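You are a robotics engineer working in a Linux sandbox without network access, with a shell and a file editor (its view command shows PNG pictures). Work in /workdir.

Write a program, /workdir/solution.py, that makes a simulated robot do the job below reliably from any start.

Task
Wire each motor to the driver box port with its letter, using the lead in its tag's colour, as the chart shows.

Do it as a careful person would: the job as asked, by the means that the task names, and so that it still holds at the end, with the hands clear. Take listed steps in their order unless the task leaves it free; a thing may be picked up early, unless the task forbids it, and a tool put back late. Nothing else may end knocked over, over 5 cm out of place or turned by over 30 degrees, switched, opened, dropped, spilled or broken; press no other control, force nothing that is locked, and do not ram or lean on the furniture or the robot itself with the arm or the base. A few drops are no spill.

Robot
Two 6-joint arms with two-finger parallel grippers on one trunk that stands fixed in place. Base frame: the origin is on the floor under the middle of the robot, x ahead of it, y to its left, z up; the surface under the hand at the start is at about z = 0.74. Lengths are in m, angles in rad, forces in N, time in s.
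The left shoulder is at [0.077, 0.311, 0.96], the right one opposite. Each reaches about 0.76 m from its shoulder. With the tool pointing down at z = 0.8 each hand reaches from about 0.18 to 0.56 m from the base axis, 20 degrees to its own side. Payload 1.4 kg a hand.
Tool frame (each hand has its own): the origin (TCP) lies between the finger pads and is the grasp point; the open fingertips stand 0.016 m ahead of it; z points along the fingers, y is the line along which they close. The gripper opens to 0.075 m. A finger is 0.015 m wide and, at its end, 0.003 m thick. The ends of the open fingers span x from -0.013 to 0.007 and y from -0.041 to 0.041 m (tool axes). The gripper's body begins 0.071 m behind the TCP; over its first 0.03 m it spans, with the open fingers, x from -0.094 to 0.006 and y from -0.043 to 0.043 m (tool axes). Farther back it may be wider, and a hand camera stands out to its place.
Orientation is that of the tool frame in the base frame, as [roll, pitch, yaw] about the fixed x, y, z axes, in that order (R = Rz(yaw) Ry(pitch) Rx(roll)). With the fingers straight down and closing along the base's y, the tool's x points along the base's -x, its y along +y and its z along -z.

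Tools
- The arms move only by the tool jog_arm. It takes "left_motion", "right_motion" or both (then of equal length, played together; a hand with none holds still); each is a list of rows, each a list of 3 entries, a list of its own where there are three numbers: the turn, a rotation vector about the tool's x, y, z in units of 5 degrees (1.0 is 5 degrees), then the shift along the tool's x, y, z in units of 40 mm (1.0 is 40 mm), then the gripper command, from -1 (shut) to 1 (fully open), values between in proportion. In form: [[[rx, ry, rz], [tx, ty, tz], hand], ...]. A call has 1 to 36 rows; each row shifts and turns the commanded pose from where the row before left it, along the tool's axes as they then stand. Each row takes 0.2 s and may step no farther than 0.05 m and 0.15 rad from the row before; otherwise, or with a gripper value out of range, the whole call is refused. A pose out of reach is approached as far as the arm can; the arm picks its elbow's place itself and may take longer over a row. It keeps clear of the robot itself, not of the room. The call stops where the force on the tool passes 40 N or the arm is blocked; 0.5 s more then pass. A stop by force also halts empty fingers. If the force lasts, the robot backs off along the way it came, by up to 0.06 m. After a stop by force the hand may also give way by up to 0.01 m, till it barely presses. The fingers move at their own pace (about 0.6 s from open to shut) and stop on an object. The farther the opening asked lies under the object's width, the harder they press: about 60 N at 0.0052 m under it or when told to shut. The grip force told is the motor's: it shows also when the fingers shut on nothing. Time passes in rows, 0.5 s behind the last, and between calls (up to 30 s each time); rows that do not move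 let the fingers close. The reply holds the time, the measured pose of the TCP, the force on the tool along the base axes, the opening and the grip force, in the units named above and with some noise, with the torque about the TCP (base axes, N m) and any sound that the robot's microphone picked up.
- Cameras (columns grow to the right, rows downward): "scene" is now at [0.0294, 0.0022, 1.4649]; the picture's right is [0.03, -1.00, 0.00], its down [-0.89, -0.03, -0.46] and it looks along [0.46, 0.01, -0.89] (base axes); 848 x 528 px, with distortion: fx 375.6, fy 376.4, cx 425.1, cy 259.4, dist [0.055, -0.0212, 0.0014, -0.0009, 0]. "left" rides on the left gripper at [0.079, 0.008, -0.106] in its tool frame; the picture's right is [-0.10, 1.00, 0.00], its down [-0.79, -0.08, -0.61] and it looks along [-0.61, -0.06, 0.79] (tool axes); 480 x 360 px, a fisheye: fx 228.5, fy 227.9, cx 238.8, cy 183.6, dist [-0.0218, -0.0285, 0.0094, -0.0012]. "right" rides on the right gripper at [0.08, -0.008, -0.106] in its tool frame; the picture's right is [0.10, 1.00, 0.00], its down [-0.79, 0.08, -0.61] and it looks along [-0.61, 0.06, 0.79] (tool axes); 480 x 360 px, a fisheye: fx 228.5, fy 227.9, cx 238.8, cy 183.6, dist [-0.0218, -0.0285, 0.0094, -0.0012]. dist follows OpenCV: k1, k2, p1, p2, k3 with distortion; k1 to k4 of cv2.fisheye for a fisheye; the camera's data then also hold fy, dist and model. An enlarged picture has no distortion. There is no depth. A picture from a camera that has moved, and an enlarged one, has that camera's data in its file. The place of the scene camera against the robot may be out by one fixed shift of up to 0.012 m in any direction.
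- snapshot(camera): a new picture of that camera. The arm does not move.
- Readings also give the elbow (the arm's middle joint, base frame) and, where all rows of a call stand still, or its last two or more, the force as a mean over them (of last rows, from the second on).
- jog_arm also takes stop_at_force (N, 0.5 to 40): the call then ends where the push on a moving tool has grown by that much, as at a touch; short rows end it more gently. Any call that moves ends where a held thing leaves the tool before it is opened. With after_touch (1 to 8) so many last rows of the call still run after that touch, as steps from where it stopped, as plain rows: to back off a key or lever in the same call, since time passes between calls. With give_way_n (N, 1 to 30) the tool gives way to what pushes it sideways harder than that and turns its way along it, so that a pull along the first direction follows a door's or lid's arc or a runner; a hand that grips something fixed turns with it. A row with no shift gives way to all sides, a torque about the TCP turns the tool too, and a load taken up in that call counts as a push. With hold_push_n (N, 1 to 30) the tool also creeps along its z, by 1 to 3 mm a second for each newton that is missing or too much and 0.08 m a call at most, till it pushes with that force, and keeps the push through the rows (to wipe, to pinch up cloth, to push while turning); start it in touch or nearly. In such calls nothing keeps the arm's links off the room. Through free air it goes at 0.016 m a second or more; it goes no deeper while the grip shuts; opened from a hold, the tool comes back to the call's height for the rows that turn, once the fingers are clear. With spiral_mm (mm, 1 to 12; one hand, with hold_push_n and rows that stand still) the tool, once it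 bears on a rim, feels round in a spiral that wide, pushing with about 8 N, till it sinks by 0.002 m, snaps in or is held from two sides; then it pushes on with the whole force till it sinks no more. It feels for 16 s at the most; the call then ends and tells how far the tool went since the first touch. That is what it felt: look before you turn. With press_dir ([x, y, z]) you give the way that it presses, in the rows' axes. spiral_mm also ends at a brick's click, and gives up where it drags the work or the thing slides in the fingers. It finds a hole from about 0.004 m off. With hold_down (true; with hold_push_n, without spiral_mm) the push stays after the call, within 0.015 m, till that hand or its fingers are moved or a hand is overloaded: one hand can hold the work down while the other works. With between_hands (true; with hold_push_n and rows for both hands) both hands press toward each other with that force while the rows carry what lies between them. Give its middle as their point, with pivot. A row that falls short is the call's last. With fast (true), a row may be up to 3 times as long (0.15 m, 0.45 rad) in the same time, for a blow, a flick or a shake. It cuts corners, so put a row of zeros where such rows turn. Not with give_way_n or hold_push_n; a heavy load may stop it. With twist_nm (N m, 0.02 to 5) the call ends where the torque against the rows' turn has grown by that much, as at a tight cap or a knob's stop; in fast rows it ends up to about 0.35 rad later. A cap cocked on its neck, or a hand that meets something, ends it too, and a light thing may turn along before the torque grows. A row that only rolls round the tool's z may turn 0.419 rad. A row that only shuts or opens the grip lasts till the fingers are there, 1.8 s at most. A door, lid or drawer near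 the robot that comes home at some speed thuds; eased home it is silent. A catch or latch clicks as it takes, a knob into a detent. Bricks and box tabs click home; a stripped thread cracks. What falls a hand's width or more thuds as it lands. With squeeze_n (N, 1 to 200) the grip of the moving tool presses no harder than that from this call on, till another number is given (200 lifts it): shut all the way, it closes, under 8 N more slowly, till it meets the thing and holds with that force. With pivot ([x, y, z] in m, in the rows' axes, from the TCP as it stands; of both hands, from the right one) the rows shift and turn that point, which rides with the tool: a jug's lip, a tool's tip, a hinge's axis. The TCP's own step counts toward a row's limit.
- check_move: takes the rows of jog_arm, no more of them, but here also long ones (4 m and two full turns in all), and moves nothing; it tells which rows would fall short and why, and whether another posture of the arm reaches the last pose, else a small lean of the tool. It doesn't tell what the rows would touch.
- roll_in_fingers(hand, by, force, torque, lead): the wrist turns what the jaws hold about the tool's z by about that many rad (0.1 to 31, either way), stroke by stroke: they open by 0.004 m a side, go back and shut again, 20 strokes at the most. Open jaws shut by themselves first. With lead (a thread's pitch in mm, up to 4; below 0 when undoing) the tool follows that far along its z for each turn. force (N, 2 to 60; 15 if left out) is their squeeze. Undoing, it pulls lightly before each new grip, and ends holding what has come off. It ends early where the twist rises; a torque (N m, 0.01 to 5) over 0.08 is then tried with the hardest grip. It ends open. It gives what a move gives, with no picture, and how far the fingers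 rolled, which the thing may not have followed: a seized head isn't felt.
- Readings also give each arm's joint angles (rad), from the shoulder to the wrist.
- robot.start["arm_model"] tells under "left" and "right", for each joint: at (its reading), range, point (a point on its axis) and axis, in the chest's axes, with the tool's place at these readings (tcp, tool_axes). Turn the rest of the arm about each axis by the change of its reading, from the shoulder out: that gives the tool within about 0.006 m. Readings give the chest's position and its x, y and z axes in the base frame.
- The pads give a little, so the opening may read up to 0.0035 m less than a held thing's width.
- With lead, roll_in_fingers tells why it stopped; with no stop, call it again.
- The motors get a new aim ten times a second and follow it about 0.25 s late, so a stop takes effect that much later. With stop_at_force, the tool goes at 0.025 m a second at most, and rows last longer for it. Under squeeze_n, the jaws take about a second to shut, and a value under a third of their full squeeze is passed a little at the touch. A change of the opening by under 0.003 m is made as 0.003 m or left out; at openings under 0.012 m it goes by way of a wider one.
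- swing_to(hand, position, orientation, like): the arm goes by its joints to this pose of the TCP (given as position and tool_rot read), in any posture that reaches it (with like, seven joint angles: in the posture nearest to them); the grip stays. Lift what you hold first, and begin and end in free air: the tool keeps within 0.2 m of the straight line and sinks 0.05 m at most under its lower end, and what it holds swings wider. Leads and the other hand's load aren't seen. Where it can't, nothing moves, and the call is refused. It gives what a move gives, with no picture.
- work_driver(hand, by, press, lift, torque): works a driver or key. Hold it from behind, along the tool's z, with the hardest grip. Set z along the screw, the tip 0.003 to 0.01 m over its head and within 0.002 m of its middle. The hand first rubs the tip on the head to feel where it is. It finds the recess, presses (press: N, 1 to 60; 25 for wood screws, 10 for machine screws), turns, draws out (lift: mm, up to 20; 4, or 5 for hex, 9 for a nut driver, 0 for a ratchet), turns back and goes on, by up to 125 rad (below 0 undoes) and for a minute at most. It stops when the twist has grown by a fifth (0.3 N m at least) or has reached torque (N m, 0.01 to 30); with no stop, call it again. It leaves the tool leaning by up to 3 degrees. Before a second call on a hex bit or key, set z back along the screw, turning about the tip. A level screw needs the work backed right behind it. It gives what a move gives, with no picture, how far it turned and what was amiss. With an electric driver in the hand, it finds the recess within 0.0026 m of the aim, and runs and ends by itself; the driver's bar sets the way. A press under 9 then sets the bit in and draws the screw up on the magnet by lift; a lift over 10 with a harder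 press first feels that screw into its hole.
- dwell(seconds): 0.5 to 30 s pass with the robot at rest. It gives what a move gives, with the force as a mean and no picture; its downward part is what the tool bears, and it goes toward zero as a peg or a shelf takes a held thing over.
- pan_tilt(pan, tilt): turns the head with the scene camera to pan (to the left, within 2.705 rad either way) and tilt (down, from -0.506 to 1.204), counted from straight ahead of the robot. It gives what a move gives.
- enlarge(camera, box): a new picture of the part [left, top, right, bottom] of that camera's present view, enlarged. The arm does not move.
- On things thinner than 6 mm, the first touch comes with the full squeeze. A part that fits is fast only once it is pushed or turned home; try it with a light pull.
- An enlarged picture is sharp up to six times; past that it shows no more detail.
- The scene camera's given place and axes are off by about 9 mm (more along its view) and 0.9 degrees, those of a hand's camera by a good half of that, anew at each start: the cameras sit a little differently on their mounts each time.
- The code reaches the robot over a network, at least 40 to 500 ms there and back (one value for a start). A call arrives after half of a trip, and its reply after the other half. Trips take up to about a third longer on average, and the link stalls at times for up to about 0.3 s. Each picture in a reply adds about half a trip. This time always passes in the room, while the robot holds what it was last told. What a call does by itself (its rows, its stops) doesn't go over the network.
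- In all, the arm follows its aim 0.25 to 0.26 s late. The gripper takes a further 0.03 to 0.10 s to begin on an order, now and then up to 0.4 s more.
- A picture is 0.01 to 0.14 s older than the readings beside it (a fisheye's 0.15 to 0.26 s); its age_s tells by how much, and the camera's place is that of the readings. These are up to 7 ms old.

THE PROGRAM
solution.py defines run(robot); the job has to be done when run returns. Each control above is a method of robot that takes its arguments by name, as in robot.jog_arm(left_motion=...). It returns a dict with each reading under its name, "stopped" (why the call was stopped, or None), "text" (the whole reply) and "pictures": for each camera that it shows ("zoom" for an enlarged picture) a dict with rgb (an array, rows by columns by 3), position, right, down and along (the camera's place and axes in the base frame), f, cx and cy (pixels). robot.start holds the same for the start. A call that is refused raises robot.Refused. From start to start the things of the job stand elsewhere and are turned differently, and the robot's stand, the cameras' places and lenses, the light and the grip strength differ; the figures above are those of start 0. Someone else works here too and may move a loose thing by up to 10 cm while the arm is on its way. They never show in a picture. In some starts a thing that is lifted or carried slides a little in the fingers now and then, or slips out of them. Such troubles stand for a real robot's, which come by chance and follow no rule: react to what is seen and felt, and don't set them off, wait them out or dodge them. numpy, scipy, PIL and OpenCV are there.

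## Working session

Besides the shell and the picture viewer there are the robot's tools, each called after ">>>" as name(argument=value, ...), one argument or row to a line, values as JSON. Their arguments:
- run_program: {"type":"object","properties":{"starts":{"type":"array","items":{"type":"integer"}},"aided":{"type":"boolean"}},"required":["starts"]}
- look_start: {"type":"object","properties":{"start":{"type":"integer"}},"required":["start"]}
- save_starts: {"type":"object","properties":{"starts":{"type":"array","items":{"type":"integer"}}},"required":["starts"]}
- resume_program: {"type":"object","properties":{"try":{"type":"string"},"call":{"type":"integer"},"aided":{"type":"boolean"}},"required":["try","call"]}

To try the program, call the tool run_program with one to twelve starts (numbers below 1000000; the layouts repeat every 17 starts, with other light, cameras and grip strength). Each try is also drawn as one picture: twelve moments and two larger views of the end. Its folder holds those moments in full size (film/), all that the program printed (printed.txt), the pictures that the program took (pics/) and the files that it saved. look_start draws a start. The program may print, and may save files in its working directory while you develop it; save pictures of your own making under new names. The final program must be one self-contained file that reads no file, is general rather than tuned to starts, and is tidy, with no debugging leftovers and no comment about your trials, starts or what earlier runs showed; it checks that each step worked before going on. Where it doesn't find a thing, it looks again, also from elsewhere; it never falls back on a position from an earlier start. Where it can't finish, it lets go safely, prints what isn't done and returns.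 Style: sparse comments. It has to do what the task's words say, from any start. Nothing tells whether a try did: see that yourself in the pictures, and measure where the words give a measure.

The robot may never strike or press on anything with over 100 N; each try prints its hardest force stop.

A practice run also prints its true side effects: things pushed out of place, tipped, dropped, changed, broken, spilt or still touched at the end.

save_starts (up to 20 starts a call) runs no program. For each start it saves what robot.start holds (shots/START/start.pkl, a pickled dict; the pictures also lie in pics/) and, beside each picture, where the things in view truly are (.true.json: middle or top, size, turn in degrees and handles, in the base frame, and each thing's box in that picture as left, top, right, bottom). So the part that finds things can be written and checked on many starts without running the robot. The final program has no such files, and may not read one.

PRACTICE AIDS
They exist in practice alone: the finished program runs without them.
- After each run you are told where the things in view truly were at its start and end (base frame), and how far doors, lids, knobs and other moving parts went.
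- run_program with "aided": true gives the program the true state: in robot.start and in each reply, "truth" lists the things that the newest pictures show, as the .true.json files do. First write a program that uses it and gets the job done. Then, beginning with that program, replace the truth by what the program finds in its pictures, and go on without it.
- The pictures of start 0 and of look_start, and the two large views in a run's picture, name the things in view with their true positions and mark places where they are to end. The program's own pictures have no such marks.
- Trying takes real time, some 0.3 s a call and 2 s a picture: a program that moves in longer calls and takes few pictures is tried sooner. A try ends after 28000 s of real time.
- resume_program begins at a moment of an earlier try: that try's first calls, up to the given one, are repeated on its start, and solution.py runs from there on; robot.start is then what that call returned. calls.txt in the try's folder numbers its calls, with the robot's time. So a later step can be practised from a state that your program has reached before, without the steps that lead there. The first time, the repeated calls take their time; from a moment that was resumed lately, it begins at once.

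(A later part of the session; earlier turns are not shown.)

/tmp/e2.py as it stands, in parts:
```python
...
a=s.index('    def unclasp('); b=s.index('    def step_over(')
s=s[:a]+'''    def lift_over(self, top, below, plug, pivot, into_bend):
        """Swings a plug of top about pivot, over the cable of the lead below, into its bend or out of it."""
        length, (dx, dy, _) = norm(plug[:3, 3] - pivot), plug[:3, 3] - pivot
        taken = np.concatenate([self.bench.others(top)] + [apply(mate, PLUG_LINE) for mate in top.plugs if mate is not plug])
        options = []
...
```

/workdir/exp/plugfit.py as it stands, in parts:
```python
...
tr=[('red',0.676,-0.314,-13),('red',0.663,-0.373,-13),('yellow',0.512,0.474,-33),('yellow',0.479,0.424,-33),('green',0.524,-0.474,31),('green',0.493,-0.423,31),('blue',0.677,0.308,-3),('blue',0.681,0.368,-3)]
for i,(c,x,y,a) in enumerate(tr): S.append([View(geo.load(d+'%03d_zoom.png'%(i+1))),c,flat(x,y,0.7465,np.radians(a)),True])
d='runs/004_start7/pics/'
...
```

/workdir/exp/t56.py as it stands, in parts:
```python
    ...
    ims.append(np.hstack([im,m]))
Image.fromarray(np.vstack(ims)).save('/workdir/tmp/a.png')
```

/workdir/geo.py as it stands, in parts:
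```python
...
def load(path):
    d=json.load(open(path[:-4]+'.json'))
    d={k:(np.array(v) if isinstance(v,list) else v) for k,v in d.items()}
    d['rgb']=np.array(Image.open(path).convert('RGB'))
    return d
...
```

>>> run_program(
  starts=[1032,1033,1034,1035,1036,1043,1047,1052,1053,1064,300025,300096],
)

```text
start 1032: the program ran to its end; ended at 632 s after 387 calls; force stops 0; side effects: none; picture: runs/053_start1032/film.png
truly, at the start (base frame, m): red lead middle [0.491, -0.299, 0.743]; red plug middle [0.596, -0.307, 0.746], turned -116.0 degrees; red plug middle [0.57, -0.361, 0.746], turned -116.0 degrees; yellow lead middle [0.277, 0.458, 0.743]; yellow plug middle [0.38, 0.455, 0.746], turned -109.0 degrees; yellow plug middle [0.361, 0.398, 0.746], turned -109.0 degrees; green lead middle [0.32, -0.417, 0.743]; green plug middle [0.399, -0.483, 0.746], turned -113.0 degrees; green plug middle [0.422, -0.428, 0.746], turned -113.0 degrees; blue lead middle [0.581, 0.28, 0.743]; blue plug middle [0.675, 0.236, 0.746], turned -98.0 degrees
truly, at the end (base frame, m): red lead middle [0.362, 0.116, 0.759]; red plug middle [0.447, 0.22, 0.776], turned -90.0 degrees; red plug middle [0.447, 0.019, 0.776], turned -90.0 degrees; yellow lead middle [0.35, 0.099, 0.759]; yellow plug middle [0.447, 0.142, 0.776], turned -90.0 degrees; yellow plug middle [0.447, 0.057, 0.776], turned -90.0 degrees; green lead middle [0.35, -0.1, 0.759]; green plug middle [0.447, -0.142, 0.776], turned -90.0 degrees; green plug middle [0.447, -0.057, 0.776], turned -90.0 degrees; blue lead middle [0.362, -0.12, 0.759]; blue plug middle [0.447, -0.22, 0.776], turned -90.0 degrees; blue plug middle [0.447, -0.019, 0.776], turned -90.0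 degrees

start 1033: the program ran to its end; ended at 460 s after 415 calls; force stops 0; side effects: none; picture: runs/053_start1033/film.png
truly, at the start (base frame, m): red lead middle [0.447, -0.259, 0.744]; red plug middle [0.554, -0.269, 0.746], turned -120.0 degrees; red plug middle [0.523, -0.321, 0.746], turned -120.0 degrees; yellow lead middle [0.373, 0.372, 0.743]; yellow plug middle [0.476, 0.377, 0.746], turned -104.0 degrees; yellow plug middle [0.461, 0.319, 0.746], turned -104.0 degrees; green lead middle [0.425, -0.487, 0.743]; green plug middle [0.526, -0.465, 0.746], turned -61.0 degrees; green plug middle [0.497, -0.413, 0.746], turned -61.0 degrees; blue lead middle [0.591, 0.332, 0.743]; blue plug middle [0.683, 0.283, 0.746], turned -101.0 degrees; blue plug middle [0.695, 0.342, 0.746], turned -101.0 degrees
truly, at the end (base frame, m): red lead middle [0.363, 0.112, 0.76]; red plug middle [0.447, 0.22, 0.776], turned -90.0 degrees; red plug middle [0.447, 0.019, 0.776], turned -90.0 degrees; yellow lead middle [0.35, 0.098, 0.759]; yellow plug middle [0.447, 0.142, 0.776], turned -90.0 degrees; yellow plug middle [0.447, 0.057, 0.776], turned -90.0 degrees; green lead middle [0.35, -0.1, 0.759]; green plug middle [0.447, -0.142, 0.776], turned -90.0 degrees; green plug middle [0.447, -0.057, 0.776], turned -90.0 degrees; blue lead middle [0.362, -0.12, 0.759]; blue plug middle [0.447, -0.22, 0.776], turned -90.0 degrees; blue plug middle [0.447, -0.02, 0.776], turned -89.0 degrees

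start 1034: the program ran to its end; ended at 428 s after 378 calls; force stops 0; side effects: none; picture: runs/053_start1034/film.png
truly, at the start (base frame, m): red lead middle [0.467, -0.358, 0.743]; red plug middle [0.544, -0.335, 0.746], turned -62.0 degrees; red plug middle [0.572, -0.388, 0.746], turned -62.0 degrees; yellow lead middle [0.449, 0.45, 0.743]; yellow plug middle [0.552, 0.44, 0.746], turned -113.0 degrees; yellow plug middle [0.529, 0.384, 0.746], turned -113.0 degrees; green lead middle [0.318, -0.424, 0.743]; green plug middle [0.421, -0.431, 0.746], turned -77.0 degrees; green plug middle [0.407, -0.372, 0.747], turned -77.0 degrees; blue lead middle [0.585, 0.286, 0.743]; blue plug middle [0.687, 0.269, 0.746], turned -83.0 degrees; blue plug middle [0.679, 0.329, 0.746], turned -83.0 degrees
truly, at the end (base frame, m): red lead middle [0.366, 0.131, 0.759]; red plug middle [0.447, 0.22, 0.776], turned -90.0 degrees; red plug middle [0.447, 0.019, 0.776], turned -90.0 degrees; yellow lead middle [0.35, 0.1, 0.759]; yellow plug middle [0.447, 0.142, 0.776], turned -90.0 degrees; yellow plug middle [0.447, 0.057, 0.776], turned -90.0 degrees; green lead middle [0.35, -0.099, 0.759]; green plug middle [0.447, -0.142, 0.776], turned -90.0 degrees; green plug middle [0.447, -0.057, 0.776], turned -90.0 degrees; blue lead middle [0.362, -0.12, 0.759]; blue plug middle [0.447, -0.22, 0.776], turned -90.0 degrees; blue plug middle [0.447, -0.019, 0.776], turned -90.0 degrees

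start 1035: the program ran to its end; ended at 502 s after 439 calls; force stops 0; side effects: none; picture: runs/053_start1035/film.png
truly, at the start (base frame, m): red lead middle [0.537, -0.317, 0.744]; red plug middle [0.613, -0.248, 0.746], turned -64.0 degrees; red plug middle [0.639, -0.302, 0.746], turned -64.0 degrees; yellow lead middle [0.436, 0.363, 0.743]; yellow plug middle [0.54, 0.366, 0.746], turned -105.0 degrees; yellow plug middle [0.524, 0.308, 0.746], turned -105.0 degrees; green lead middle [0.485, -0.355, 0.743]; green plug middle [0.586, -0.373, 0.746], turned -83.0 degrees; green plug middle [0.579, -0.313, 0.746], turned -83.0 degrees; blue lead middle [0.566, 0.351, 0.745]; blue plug middle [0.667, 0.321, 0.746], turned -84.0 degrees; blue plug middle [0.66, 0.381, 0.746], turned -84.0 degrees
truly, at the end (base frame, m): red lead middle [0.412, 0.119, 0.759]; red plug middle [0.497, 0.22, 0.776], turned -90.0 degrees; red plug middle [0.497, 0.019, 0.776], turned -90.0 degrees; yellow lead middle [0.4, 0.098, 0.759]; yellow plug middle [0.497, 0.142, 0.776], turned -90.0 degrees; yellow plug middle [0.497, 0.057, 0.776], turned -90.0 degrees; green lead middle [0.4, -0.1, 0.759]; green plug middle [0.497, -0.142, 0.776], turned -90.0 degrees; green plug middle [0.497, -0.057, 0.776], turned -90.0 degrees; blue lead middle [0.412, -0.116, 0.758]; blue plug middle [0.497, -0.22, 0.776], turned -90.0 degrees; blue plug middle [0.497, -0.019, 0.776], turned -90.0 degrees

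start 1036: the program ran to its end; ended at 526 s after 444 calls; force stops 0; side effects: none; picture: runs/053_start1036/film.png
truly, at the start (base frame, m): red lead middle [0.499, -0.329, 0.744]; red plug middle [0.607, -0.307, 0.746], turned -116.0 degrees; red plug middle [0.581, -0.361, 0.746], turned -116.0 degrees; yellow lead middle [0.362, 0.322, 0.744]; yellow plug middle [0.464, 0.32, 0.746], turned -108.0 degrees; yellow plug middle [0.448, 0.263, 0.747], turned -110.0 degrees; green lead middle [0.485, -0.4, 0.743]; green plug middle [0.559, -0.472, 0.746], turned -117.0 degrees; green plug middle [0.587, -0.419, 0.746], turned -118.0 degrees; blue lead middle [0.431, 0.287, 0.743]; blue plug middle [0.516, 0.229, 0.746], turned -107.0 degrees; blue plug middle [0.534, 0.286, 0.746], turned -108.0 degrees
truly, at the end (base frame, m): red lead middle [0.366, 0.059, 0.759]; red plug middle [0.447, 0.17, 0.776], turned -90.0 degrees; red plug middle [0.447, -0.031, 0.776], turned -90.0 degrees; yellow lead middle [0.35, 0.048, 0.759]; yellow plug middle [0.447, 0.092, 0.776], turned -90.0 degrees; yellow plug middle [0.447, 0.007, 0.776], turned -90.0 degrees; green lead middle [0.35, -0.149, 0.759]; green plug middle [0.447, -0.192, 0.776], turned -90.0 degrees; green plug middle [0.447, -0.107, 0.776], turned -90.0 degrees; blue lead middle [0.362, -0.17, 0.759]; blue plug middle [0.447, -0.27, 0.776], turned -90.0 degrees; blue plug middle [0.447, -0.069, 0.776], turned -90.0 degrees

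start 1043: the program ran to its end; ended at 1001 s after 859 calls; force stops 1, the hardest at 40 N; side effects: none; picture: runs/053_start1043/film.png
truly, at the start (base frame, m): red lead middle [0.512, -0.297, 0.744]; red plug middle [0.609, -0.266, 0.746], turned -89.0 degrees; red plug middle [0.613, -0.318, 0.746], turned -85.0 degrees; yellow lead middle [0.446, 0.399, 0.743]; yellow plug middle [0.526, 0.465, 0.746], turned -68.0 degrees; yellow plug middle [0.549, 0.409, 0.746], turned -68.0 degrees; green lead middle [0.484, -0.358, 0.744]; green plug middle [0.556, -0.432, 0.746], turned -119.0 degrees; green plug middle [0.586, -0.379, 0.747], turned -118.0 degrees; blue lead middle [0.558, 0.284, 0.743]; blue plug middle [0.664, 0.265, 0.746], turned -75.0 degrees; blue plug middle [0.649, 0.322, 0.746], turned -75.0 degrees
truly, at the end (base frame, m): red lead middle [0.417, 0.105, 0.76]; red plug middle [0.497, 0.219, 0.776], turned -89.0 degrees; red plug middle [0.497, 0.019, 0.776], turned -90.0 degrees; yellow lead middle [0.4, 0.1, 0.759]; yellow plug middle [0.497, 0.142, 0.776], turned -90.0 degrees; yellow plug middle [0.497, 0.057, 0.776], turned -90.0 degrees; green lead middle [0.4, -0.099, 0.759]; green plug middle [0.497, -0.142, 0.776], turned -90.0 degrees; green plug middle [0.497, -0.057, 0.776], turned -90.0 degrees; blue lead middle [0.413, -0.114, 0.76]; blue plug middle [0.497, -0.22, 0.776], turned -91.0 degrees; blue plug middle [0.497, -0.02, 0.776], turned -88.0 degrees
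Trying again: the fingers do not get around the blue plug
Trying again: the fingers do not get around the blue plug
Trying again: the fingers do not get around the blue plug
Trying again: the fingers do not get around the blue plug
Trying again: the left arm did not get there: stopped in row 2 (left hand): the force on the tool passed its limit at 40 N (the readings are from after the stop); the commanded pose is now the measured one
Trying again: the red plug is not in the fingers as it should be

start 1047: the program ran to its end; ended at 612 s after 490 calls; force stops 0; side effects: none; picture: runs/053_start1047/film.png
truly, at the start (base frame, m): red lead middle [0.567, -0.348, 0.743]; red plug middle [0.663, -0.306, 0.746], turned -119.0 degrees; red plug middle [0.633, -0.358, 0.746], turned -119.0 degrees; yellow lead middle [0.41, 0.277, 0.743]; yellow plug middle [0.493, 0.341, 0.746], turned -70.0 degrees; yellow plug middle [0.514, 0.284, 0.746], turned -70.0 degrees; green lead middle [0.464, -0.456, 0.743]; green plug middle [0.522, -0.541, 0.746], turned -129.0 degrees; green plug middle [0.56, -0.494, 0.746], turned -129.0 degrees; blue lead middle [0.511, 0.161, 0.744]; blue plug middle [0.563, 0.072, 0.746], turned -88.0 degrees; blue plug middle [0.561, 0.132, 0.746], turned -88.0 degrees
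truly, at the end (base frame, m): red lead middle [0.368, 0.005, 0.759]; red plug middle [0.447, 0.12, 0.776], turned -90.0 degrees; red plug middle [0.447, -0.081, 0.776], turned -90.0 degrees; yellow lead middle [0.35, -0.002, 0.758]; yellow plug middle [0.447, 0.042, 0.776], turned -90.0 degrees; yellow plug middle [0.447, -0.043, 0.775], turned -90.0 degrees; green lead middle [0.35, -0.2, 0.758]; green plug middle [0.447, -0.242, 0.776], turned -90.0 degrees; green plug middle [0.447, -0.157, 0.776], turned -90.0 degrees; blue lead middle [0.377, -0.199, 0.76]; blue plug middle [0.447, -0.32, 0.776], turned -90.0 degrees; blue plug middle [0.447, -0.119, 0.776], turned -90.0 degrees

start 1052: the program ran to its end; ended at 633 s after 467 calls; force stops 0; side effects: none; picture: runs/053_start1052/film.png
truly, at the start (base frame, m): red lead middle [0.537, -0.317, 0.744]; red plug middle [0.613, -0.248, 0.746], turned -64.0 degrees; red plug middle [0.639, -0.302, 0.746], turned -64.0 degrees; yellow lead middle [0.436, 0.363, 0.743]; yellow plug middle [0.54, 0.366, 0.746], turned -105.0 degrees; yellow plug middle [0.524, 0.308, 0.746], turned -105.0 degrees; green lead middle [0.485, -0.355, 0.743]; green plug middle [0.586, -0.373, 0.746], turned -83.0 degrees; green plug middle [0.579, -0.313, 0.746], turned -83.0 degrees; blue lead middle [0.566, 0.351, 0.745]; blue plug middle [0.667, 0.321, 0.746], turned -84.0 degrees; blue plug middle [0.66, 0.381, 0.746], turned -84.0 degrees
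truly, at the end (base frame, m): red lead middle [0.412, 0.119, 0.758]; red plug middle [0.497, 0.22, 0.776], turned -90.0 degrees; red plug middle [0.497, 0.019, 0.776], turned -90.0 degrees; yellow lead middle [0.4, 0.1, 0.759]; yellow plug middle [0.497, 0.142, 0.776], turned -90.0 degrees; yellow plug middle [0.497, 0.057, 0.776], turned -90.0 degrees; green lead middle [0.4, -0.099, 0.759]; green plug middle [0.497, -0.142, 0.776], turned -90.0 degrees; green plug middle [0.497, -0.057, 0.776], turned -90.0 degrees; blue lead middle [0.412, -0.116, 0.758]; blue plug middle [0.497, -0.22, 0.776], turned -90.0 degrees; blue plug middle [0.497, -0.019, 0.776], turned -90.0 degrees
Trying again: the fingers do not get around the yellow plug

start 1053: the program ran to its end; ended at 652 s after 466 calls; force stops 0; side effects: none; picture: runs/053_start1053/film.png
truly, at the start (base frame, m): red lead middle [0.499, -0.329, 0.744]; red plug middle [0.607, -0.307, 0.746], turned -116.0 degrees; red plug middle [0.58, -0.361, 0.746], turned -116.0 degrees; yellow lead middle [0.362, 0.322, 0.744]; yellow plug middle [0.464, 0.32, 0.746], turned -108.0 degrees; yellow plug middle [0.448, 0.263, 0.747], turned -110.0 degrees; green lead middle [0.485, -0.4, 0.743]; green plug middle [0.559, -0.472, 0.746], turned -118.0 degrees; green plug middle [0.586, -0.419, 0.746], turned -118.0 degrees; blue lead middle [0.431, 0.287, 0.743]; blue plug middle [0.516, 0.229, 0.746], turned -107.0 degrees; blue plug middle [0.535, 0.286, 0.746], turned -108.0 degrees
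truly, at the end (base frame, m): red lead middle [0.366, 0.058, 0.759]; red plug middle [0.447, 0.17, 0.776], turned -90.0 degrees; red plug middle [0.447, -0.031, 0.776], turned -90.0 degrees; yellow lead middle [0.35, 0.05, 0.759]; yellow plug middle [0.447, 0.092, 0.776], turned -90.0 degrees; yellow plug middle [0.447, 0.007, 0.776], turned -90.0 degrees; green lead middle [0.35, -0.149, 0.759]; green plug middle [0.447, -0.192, 0.776], turned -90.0 degrees; green plug middle [0.447, -0.107, 0.776], turned -90.0 degrees; blue lead middle [0.362, -0.17, 0.759]; blue plug middle [0.447, -0.27, 0.776], turned -90.0 degrees; blue plug middle [0.447, -0.069, 0.776], turned -90.0 degrees

start 1064: the program ran to its end; ended at 607 s after 489 calls; force stops 0; side effects: none; picture: runs/053_start1064/film.png
truly, at the start (base frame, m): red lead middle [0.567, -0.348, 0.743]; red plug middle [0.663, -0.306, 0.746], turned -119.0 degrees; red plug middle [0.633, -0.358, 0.746], turned -119.0 degrees; yellow lead middle [0.41, 0.277, 0.743]; yellow plug middle [0.493, 0.341, 0.746], turned -70.0 degrees; yellow plug middle [0.514, 0.284, 0.746], turned -70.0 degrees; green lead middle [0.464, -0.456, 0.743]; green plug middle [0.522, -0.541, 0.746], turned -129.0 degrees; green plug middle [0.56, -0.494, 0.746], turned -129.0 degrees; blue lead middle [0.511, 0.161, 0.744]; blue plug middle [0.563, 0.072, 0.746], turned -88.0 degrees; blue plug middle [0.561, 0.132, 0.746], turned -88.0 degrees
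truly, at the end (base frame, m): red lead middle [0.368, 0.005, 0.759]; red plug middle [0.447, 0.12, 0.776], turned -90.0 degrees; red plug middle [0.447, -0.081, 0.776], turned -90.0 degrees; yellow lead middle [0.35, 0.001, 0.759]; yellow plug middle [0.447, 0.042, 0.776], turned -90.0 degrees; yellow plug middle [0.447, -0.043, 0.776], turned -90.0 degrees; green lead middle [0.35, -0.2, 0.759]; green plug middle [0.447, -0.242, 0.776], turned -90.0 degrees; green plug middle [0.447, -0.157, 0.776], turned -90.0 degrees; blue lead middle [0.376, -0.199, 0.76]; blue plug middle [0.447, -0.32, 0.776], turned -90.0 degrees; blue plug middle [0.447, -0.119, 0.776], turned -90.0 degrees

start 300025: the program ran to its end; ended at 510 s after 370 calls; force stops 0; side effects: none; picture: runs/053_start300025/film.png
truly, at the start (base frame, m): red lead middle [0.594, -0.164, 0.743]; red plug middle [0.686, -0.107, 0.746], turned -100.0 degrees; red plug middle [0.676, -0.166, 0.746], turned -100.0 degrees; yellow lead middle [0.316, 0.509, 0.742]; yellow plug middle [0.419, 0.515, 0.746], turned -104.0 degrees; yellow plug middle [0.405, 0.457, 0.746], turned -104.0 degrees; green lead middle [0.397, -0.348, 0.743]; green plug middle [0.5, -0.341, 0.746], turned -70.0 degrees; green plug middle [0.479, -0.285, 0.746], turned -70.0 degrees; blue lead middle [0.41, 0.404, 0.743]; blue plug middle [0.514, 0.404, 0.746], turned -74.0 degrees; blue plug middle [0.497, 0.461, 0.746], turned -74.0 degrees
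truly, at the end (base frame, m): red lead middle [0.416, 0.208, 0.759]; red plug middle [0.497, 0.32, 0.776], turned -90.0 degrees; red plug middle [0.497, 0.119, 0.776], turned -90.0 degrees; yellow lead middle [0.4, 0.2, 0.759]; yellow plug middle [0.497, 0.242, 0.776], turned -90.0 degrees; yellow plug middle [0.497, 0.157, 0.776], turned -90.0 degrees; green lead middle [0.4, 0.001, 0.759]; green plug middle [0.497, -0.042, 0.776], turned -90.0 degrees; green plug middle [0.497, 0.043, 0.776], turned -90.0 degrees; blue lead middle [0.412, -0.02, 0.757]; blue plug middle [0.497, -0.12, 0.776], turned -90.0 degrees; blue plug middle [0.496, 0.081, 0.774], turned -89.0 degrees
Trying again: the blue plug is no longer between the fingers

start 300096: the program ran to its end; ended at 500 s after 396 calls; force stops 0; side effects: none; picture: runs/053_start300096/film.png
truly, at the start (base frame, m): red lead middle [0.491, -0.299, 0.743]; red plug middle [0.596, -0.307, 0.746], turned -116.0 degrees; red plug middle [0.57, -0.361, 0.746], turned -116.0 degrees; yellow lead middle [0.277, 0.458, 0.743]; yellow plug middle [0.38, 0.455, 0.746], turned -109.0 degrees; yellow plug middle [0.361, 0.398, 0.746], turned -109.0 degrees; green lead middle [0.32, -0.417, 0.743]; green plug middle [0.399, -0.483, 0.746], turned -113.0 degrees; green plug middle [0.422, -0.428, 0.746], turned -113.0 degrees; blue lead middle [0.581, 0.28, 0.743]; blue plug middle [0.675, 0.236, 0.746], turned -98.0 degrees; blue plug middle [0.683, 0.296, 0.746], turned -98.0 degrees
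truly, at the end (base frame, m): red lead middle [0.363, 0.116, 0.759]; red plug middle [0.447, 0.22, 0.776], turned -90.0 degrees; red plug middle [0.447, 0.019, 0.776], turned -90.0 degrees; yellow lead middle [0.35, 0.099, 0.759]; yellow plug middle [0.447, 0.142, 0.776], turned -90.0 degrees; yellow plug middle [0.447, 0.057, 0.776], turned -90.0 degrees; green lead middle [0.35, -0.099, 0.759]; green plug middle [0.447, -0.142, 0.776], turned -90.0 degrees; green plug middle [0.447, -0.057, 0.776], turned -90.0 degrees; blue lead middle [0.362, -0.12, 0.759]; blue plug middle [0.447, -0.22, 0.776], turned -90.0 degrees; blue plug middle [0.447, -0.02, 0.776], turned -89.0 degrees
```

```bash
cd /workdir; cut -c1-150 runs/053_start1043/calls.txt | awk '{print $1,$2,$3,$4,$5,$6,$7}' | head -5; grep -n "enlarge" runs/053_start1043/calls.txt | grep scene | awk '{print $1,$2,$3}' | tr '\n' ' ' | cut -c1-1800
```

```text
1 1.4 s jog_arm   
2 2.8 s jog_arm   
3 4.0 s pan_tilt   
4 4.1 s snapshot   
5 4.7 s enlarge   
```

View /workdir/runs/053_start1043/film.png

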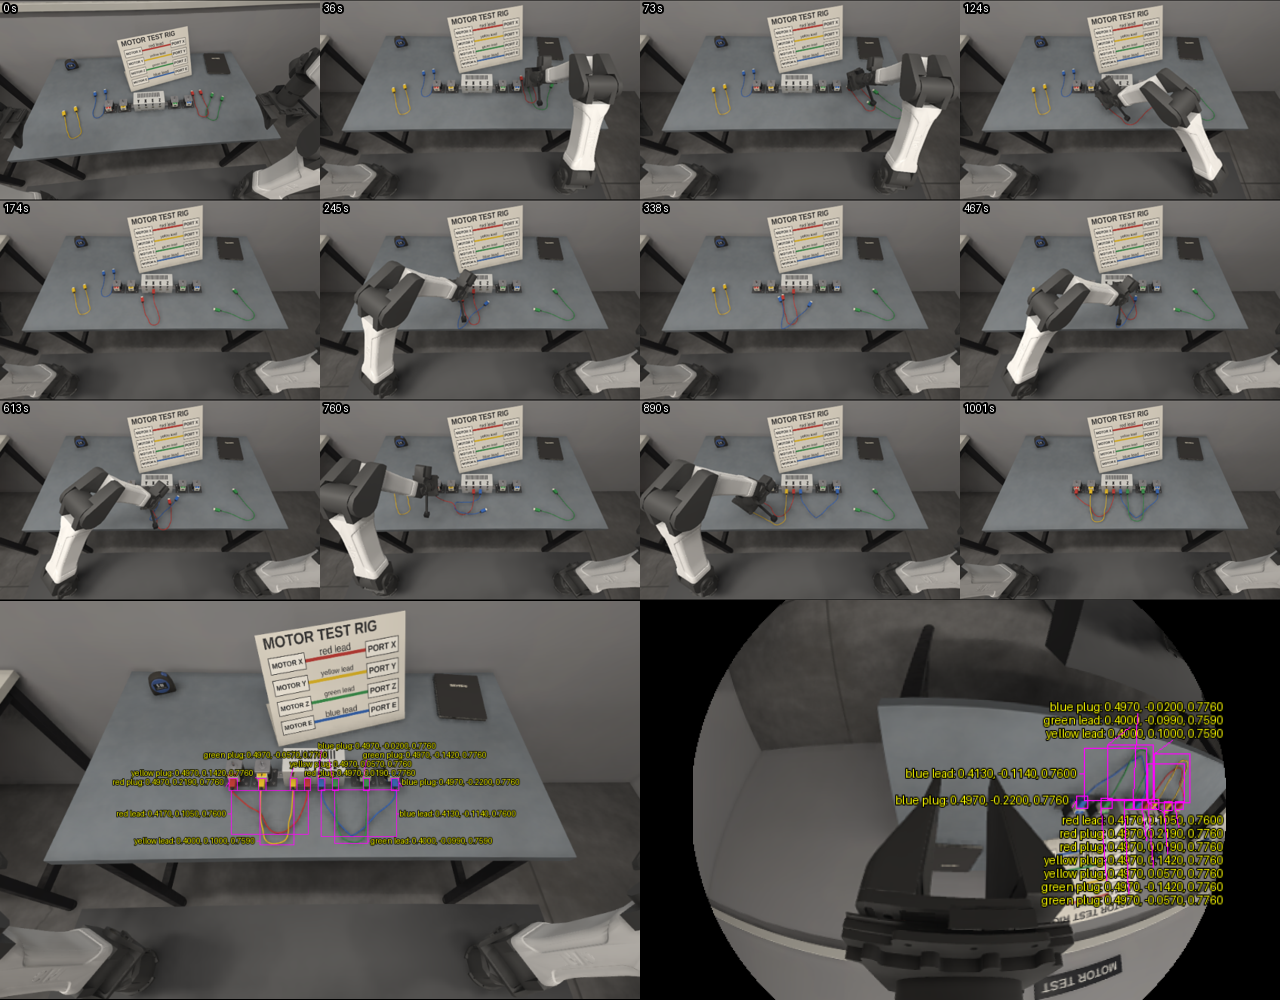

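```bash
cd /workdir && cat > exp/t62.py <<'EOF'
# survey pictures of a clean run: t62.py RUN lo hi [L|R] -> tmp/a.png ; with 'hand' the hand zooms
import sys,glob,json,cv2,numpy as np,os
run,lo,hi=sys.argv[1],int(sys.argv[2]),int(sys.argv[3]); mode=sys.argv[4] if len(sys.argv)>4 else 'L'
fs=[f for f in sorted(glob.glob(f'/workdir/runs/{run}/pics/*_zoom.png'),key=lambda f:int(os.path.basename(f).split('_')[0])) if lo<=int(os.path.basename(f).split('_')[0])<=hi]
ims=[]; last=-9
for f in fs:
    n=int(os.path.basename(f).split('_')[0]); im=cv2.imread(f); scene=im.shape[1]>600
    t=json.load(open(f[:-3]+'json')).get('time_s','')
    if mode=='hand':
        if scene: continue
        im=cv2.resize(im,(300,300))
    else:
        if not scene: continue
        second=n==last+1; last=n
        if second!=(mode=='R'): continue
        im=im[90:440,398:848] if mode=='L' else im[90:440,0:450]
        im=cv2.resize(im,(360,280))
    im=np.clip(im*1.25,0,255).astype('u1'); cv2.putText(im,f'{n} {t}',(4,14),0,0.5,(255,255,255),1); ims.append(im)
c=5 if mode=='hand' else 4
ims+=[0*ims[0]]*(-len(ims)%c)
cv2.imwrite('/workdir/tmp/a.png',np.vstack([np.hstack(ims[i:i+c]) for i in range(0,len(ims),c)])); print(len(ims))
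EOF
python3 exp/t62.py 053_start1043 130 720 R
```

```text
24
```

View /workdir/tmp/a.png

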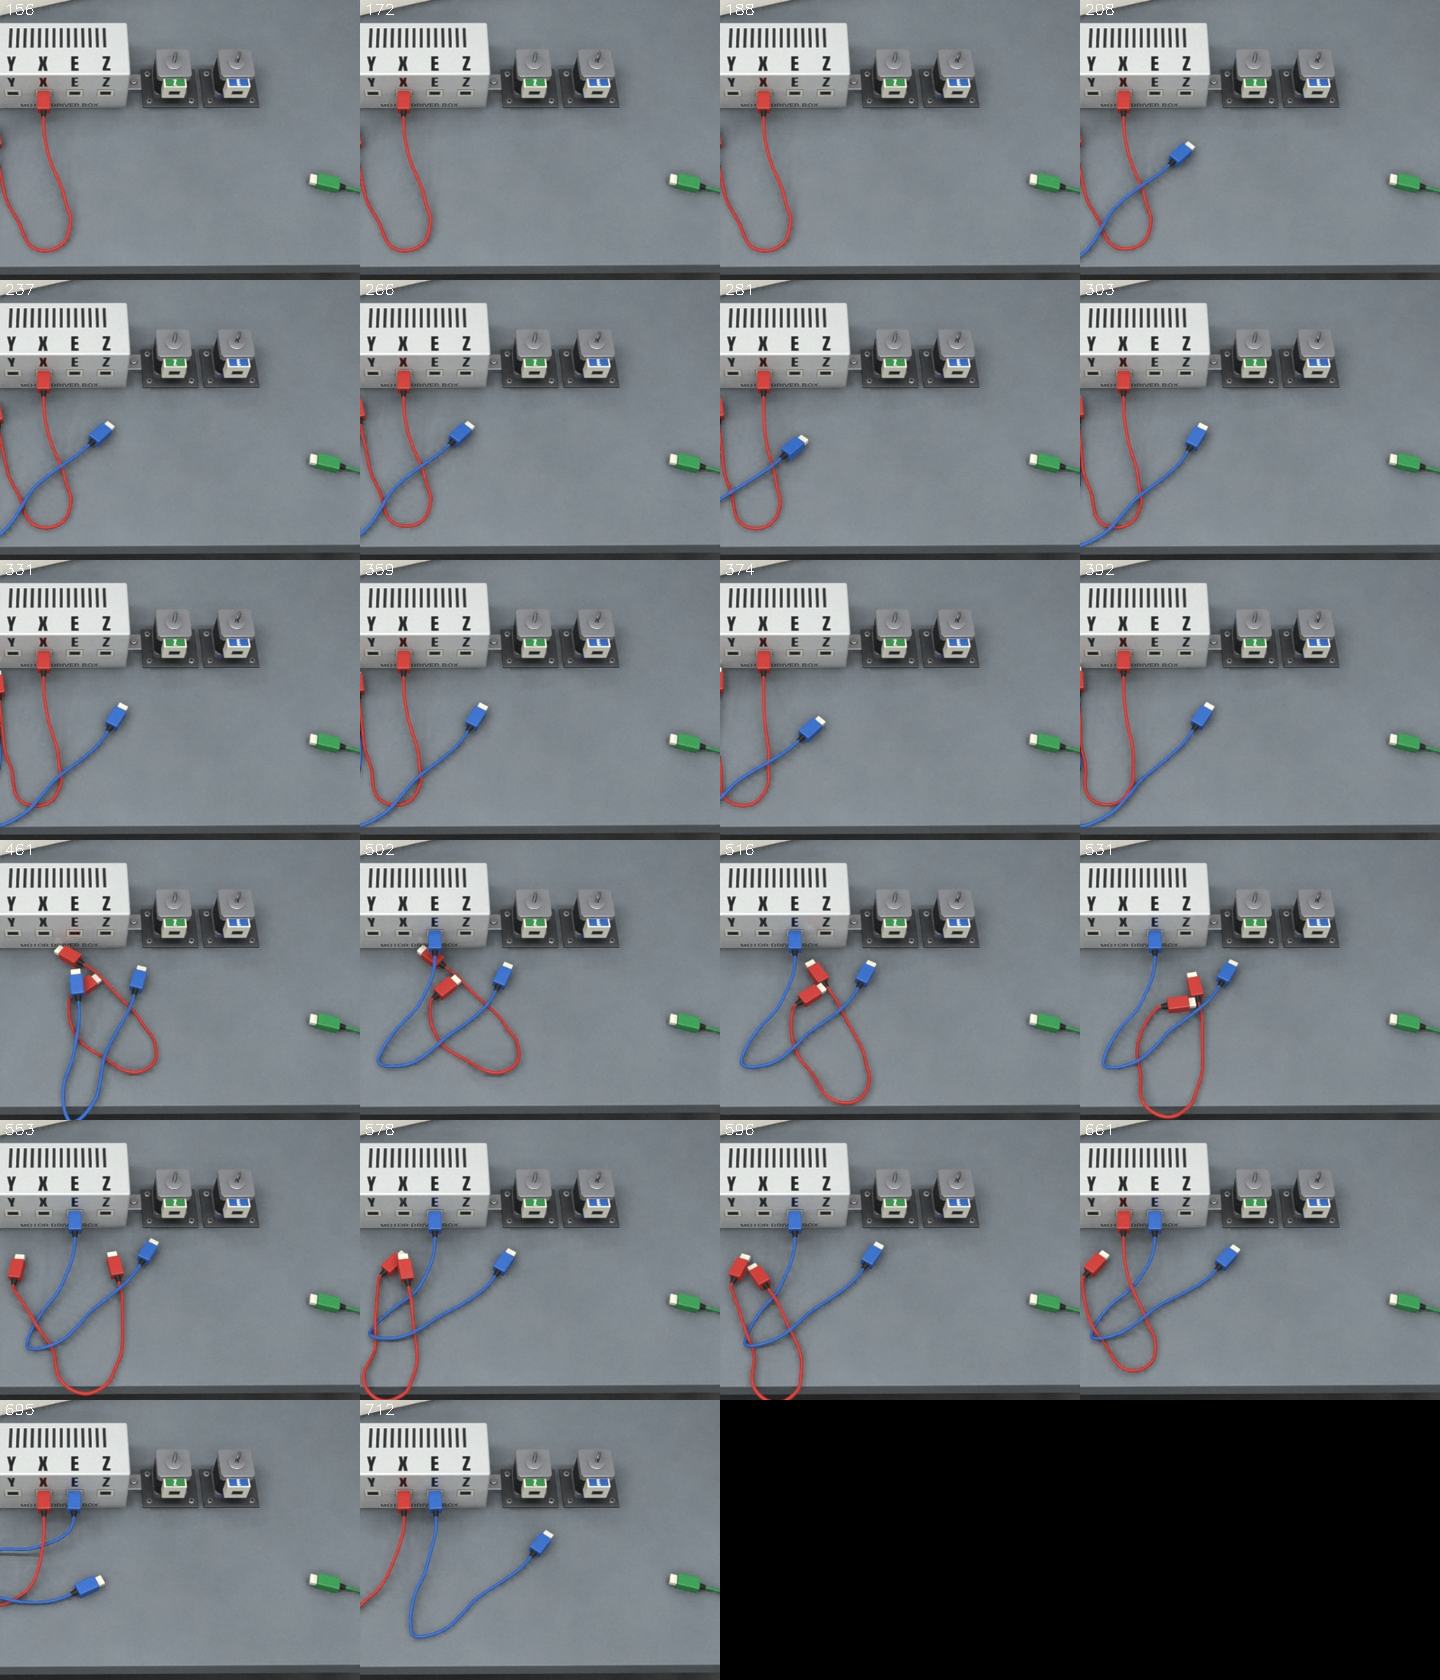

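```bash
cd /workdir && python3 - <<'EOF'
import cv2,numpy as np,glob,os
d='runs/053_start1043/pics/'
ns=sorted(int(os.path.basename(f).split('_')[0]) for f in glob.glob(d+'*_zoom.png'))
def im(n): return cv2.imread(d+'%03d_zoom.png'%n)
top=[cv2.resize(im(n)[120:440,448:848],(400,320)) for n in (187,207,302,391)]
hs=[n for n in ns if 208<n<236][:4]+[n for n in ns if 392<n<460 and im(n).shape[1]<600][:8]
print(hs)
h=[cv2.resize(im(n),(400,400)) for n in hs]
for a,n in zip(h,hs): cv2.putText(a,str(n),(4,14),0,0.5,(255,255,255),1)
cv2.imwrite('tmp/a.png',np.clip(np.vstack([np.hstack(top),np.hstack(h[:4]),np.hstack(h[4:8])])*1.25,0,255).astype('u1'))
EOF
sed -n 208,237p runs/053_start1043/calls.txt | awk '{printf "%s:%s:%s ",$1,$2,$4}'
```

```text
[212, 214, 219, 224, 395, 398, 403, 408, 413, 421, 424, 428]
208:271.8:enlarge 209:273.2:jog_arm 210:273.3:enlarge 211:274.6:jog_arm 212:275.7:jog_arm 213:276.5:jog_arm 214:277.3:jog_arm 215:277.4:enlarge 216:278.3:jog_arm 217:279.1:jog_arm 218:279.9:jog_arm 219:280.8:jog_arm 220:280.9:enlarge 221:281.8:jog_arm 222:282.6:jog_arm 223:283.5:jog_arm 224:284.3:jog_arm 225:284.4:enlarge 226:285.3:jog_arm 227:286.2:jog_arm 228:287.0:jog_arm 229:287.8:jog_arm 230:291.4:jog_arm 231:291.5:enlarge 232:291.7:enlarge 233:295.3:check_move 234:295.4:check_move 235:298.8:jog_arm 236:298.9:enlarge 237:299.9:jog_arm 
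```

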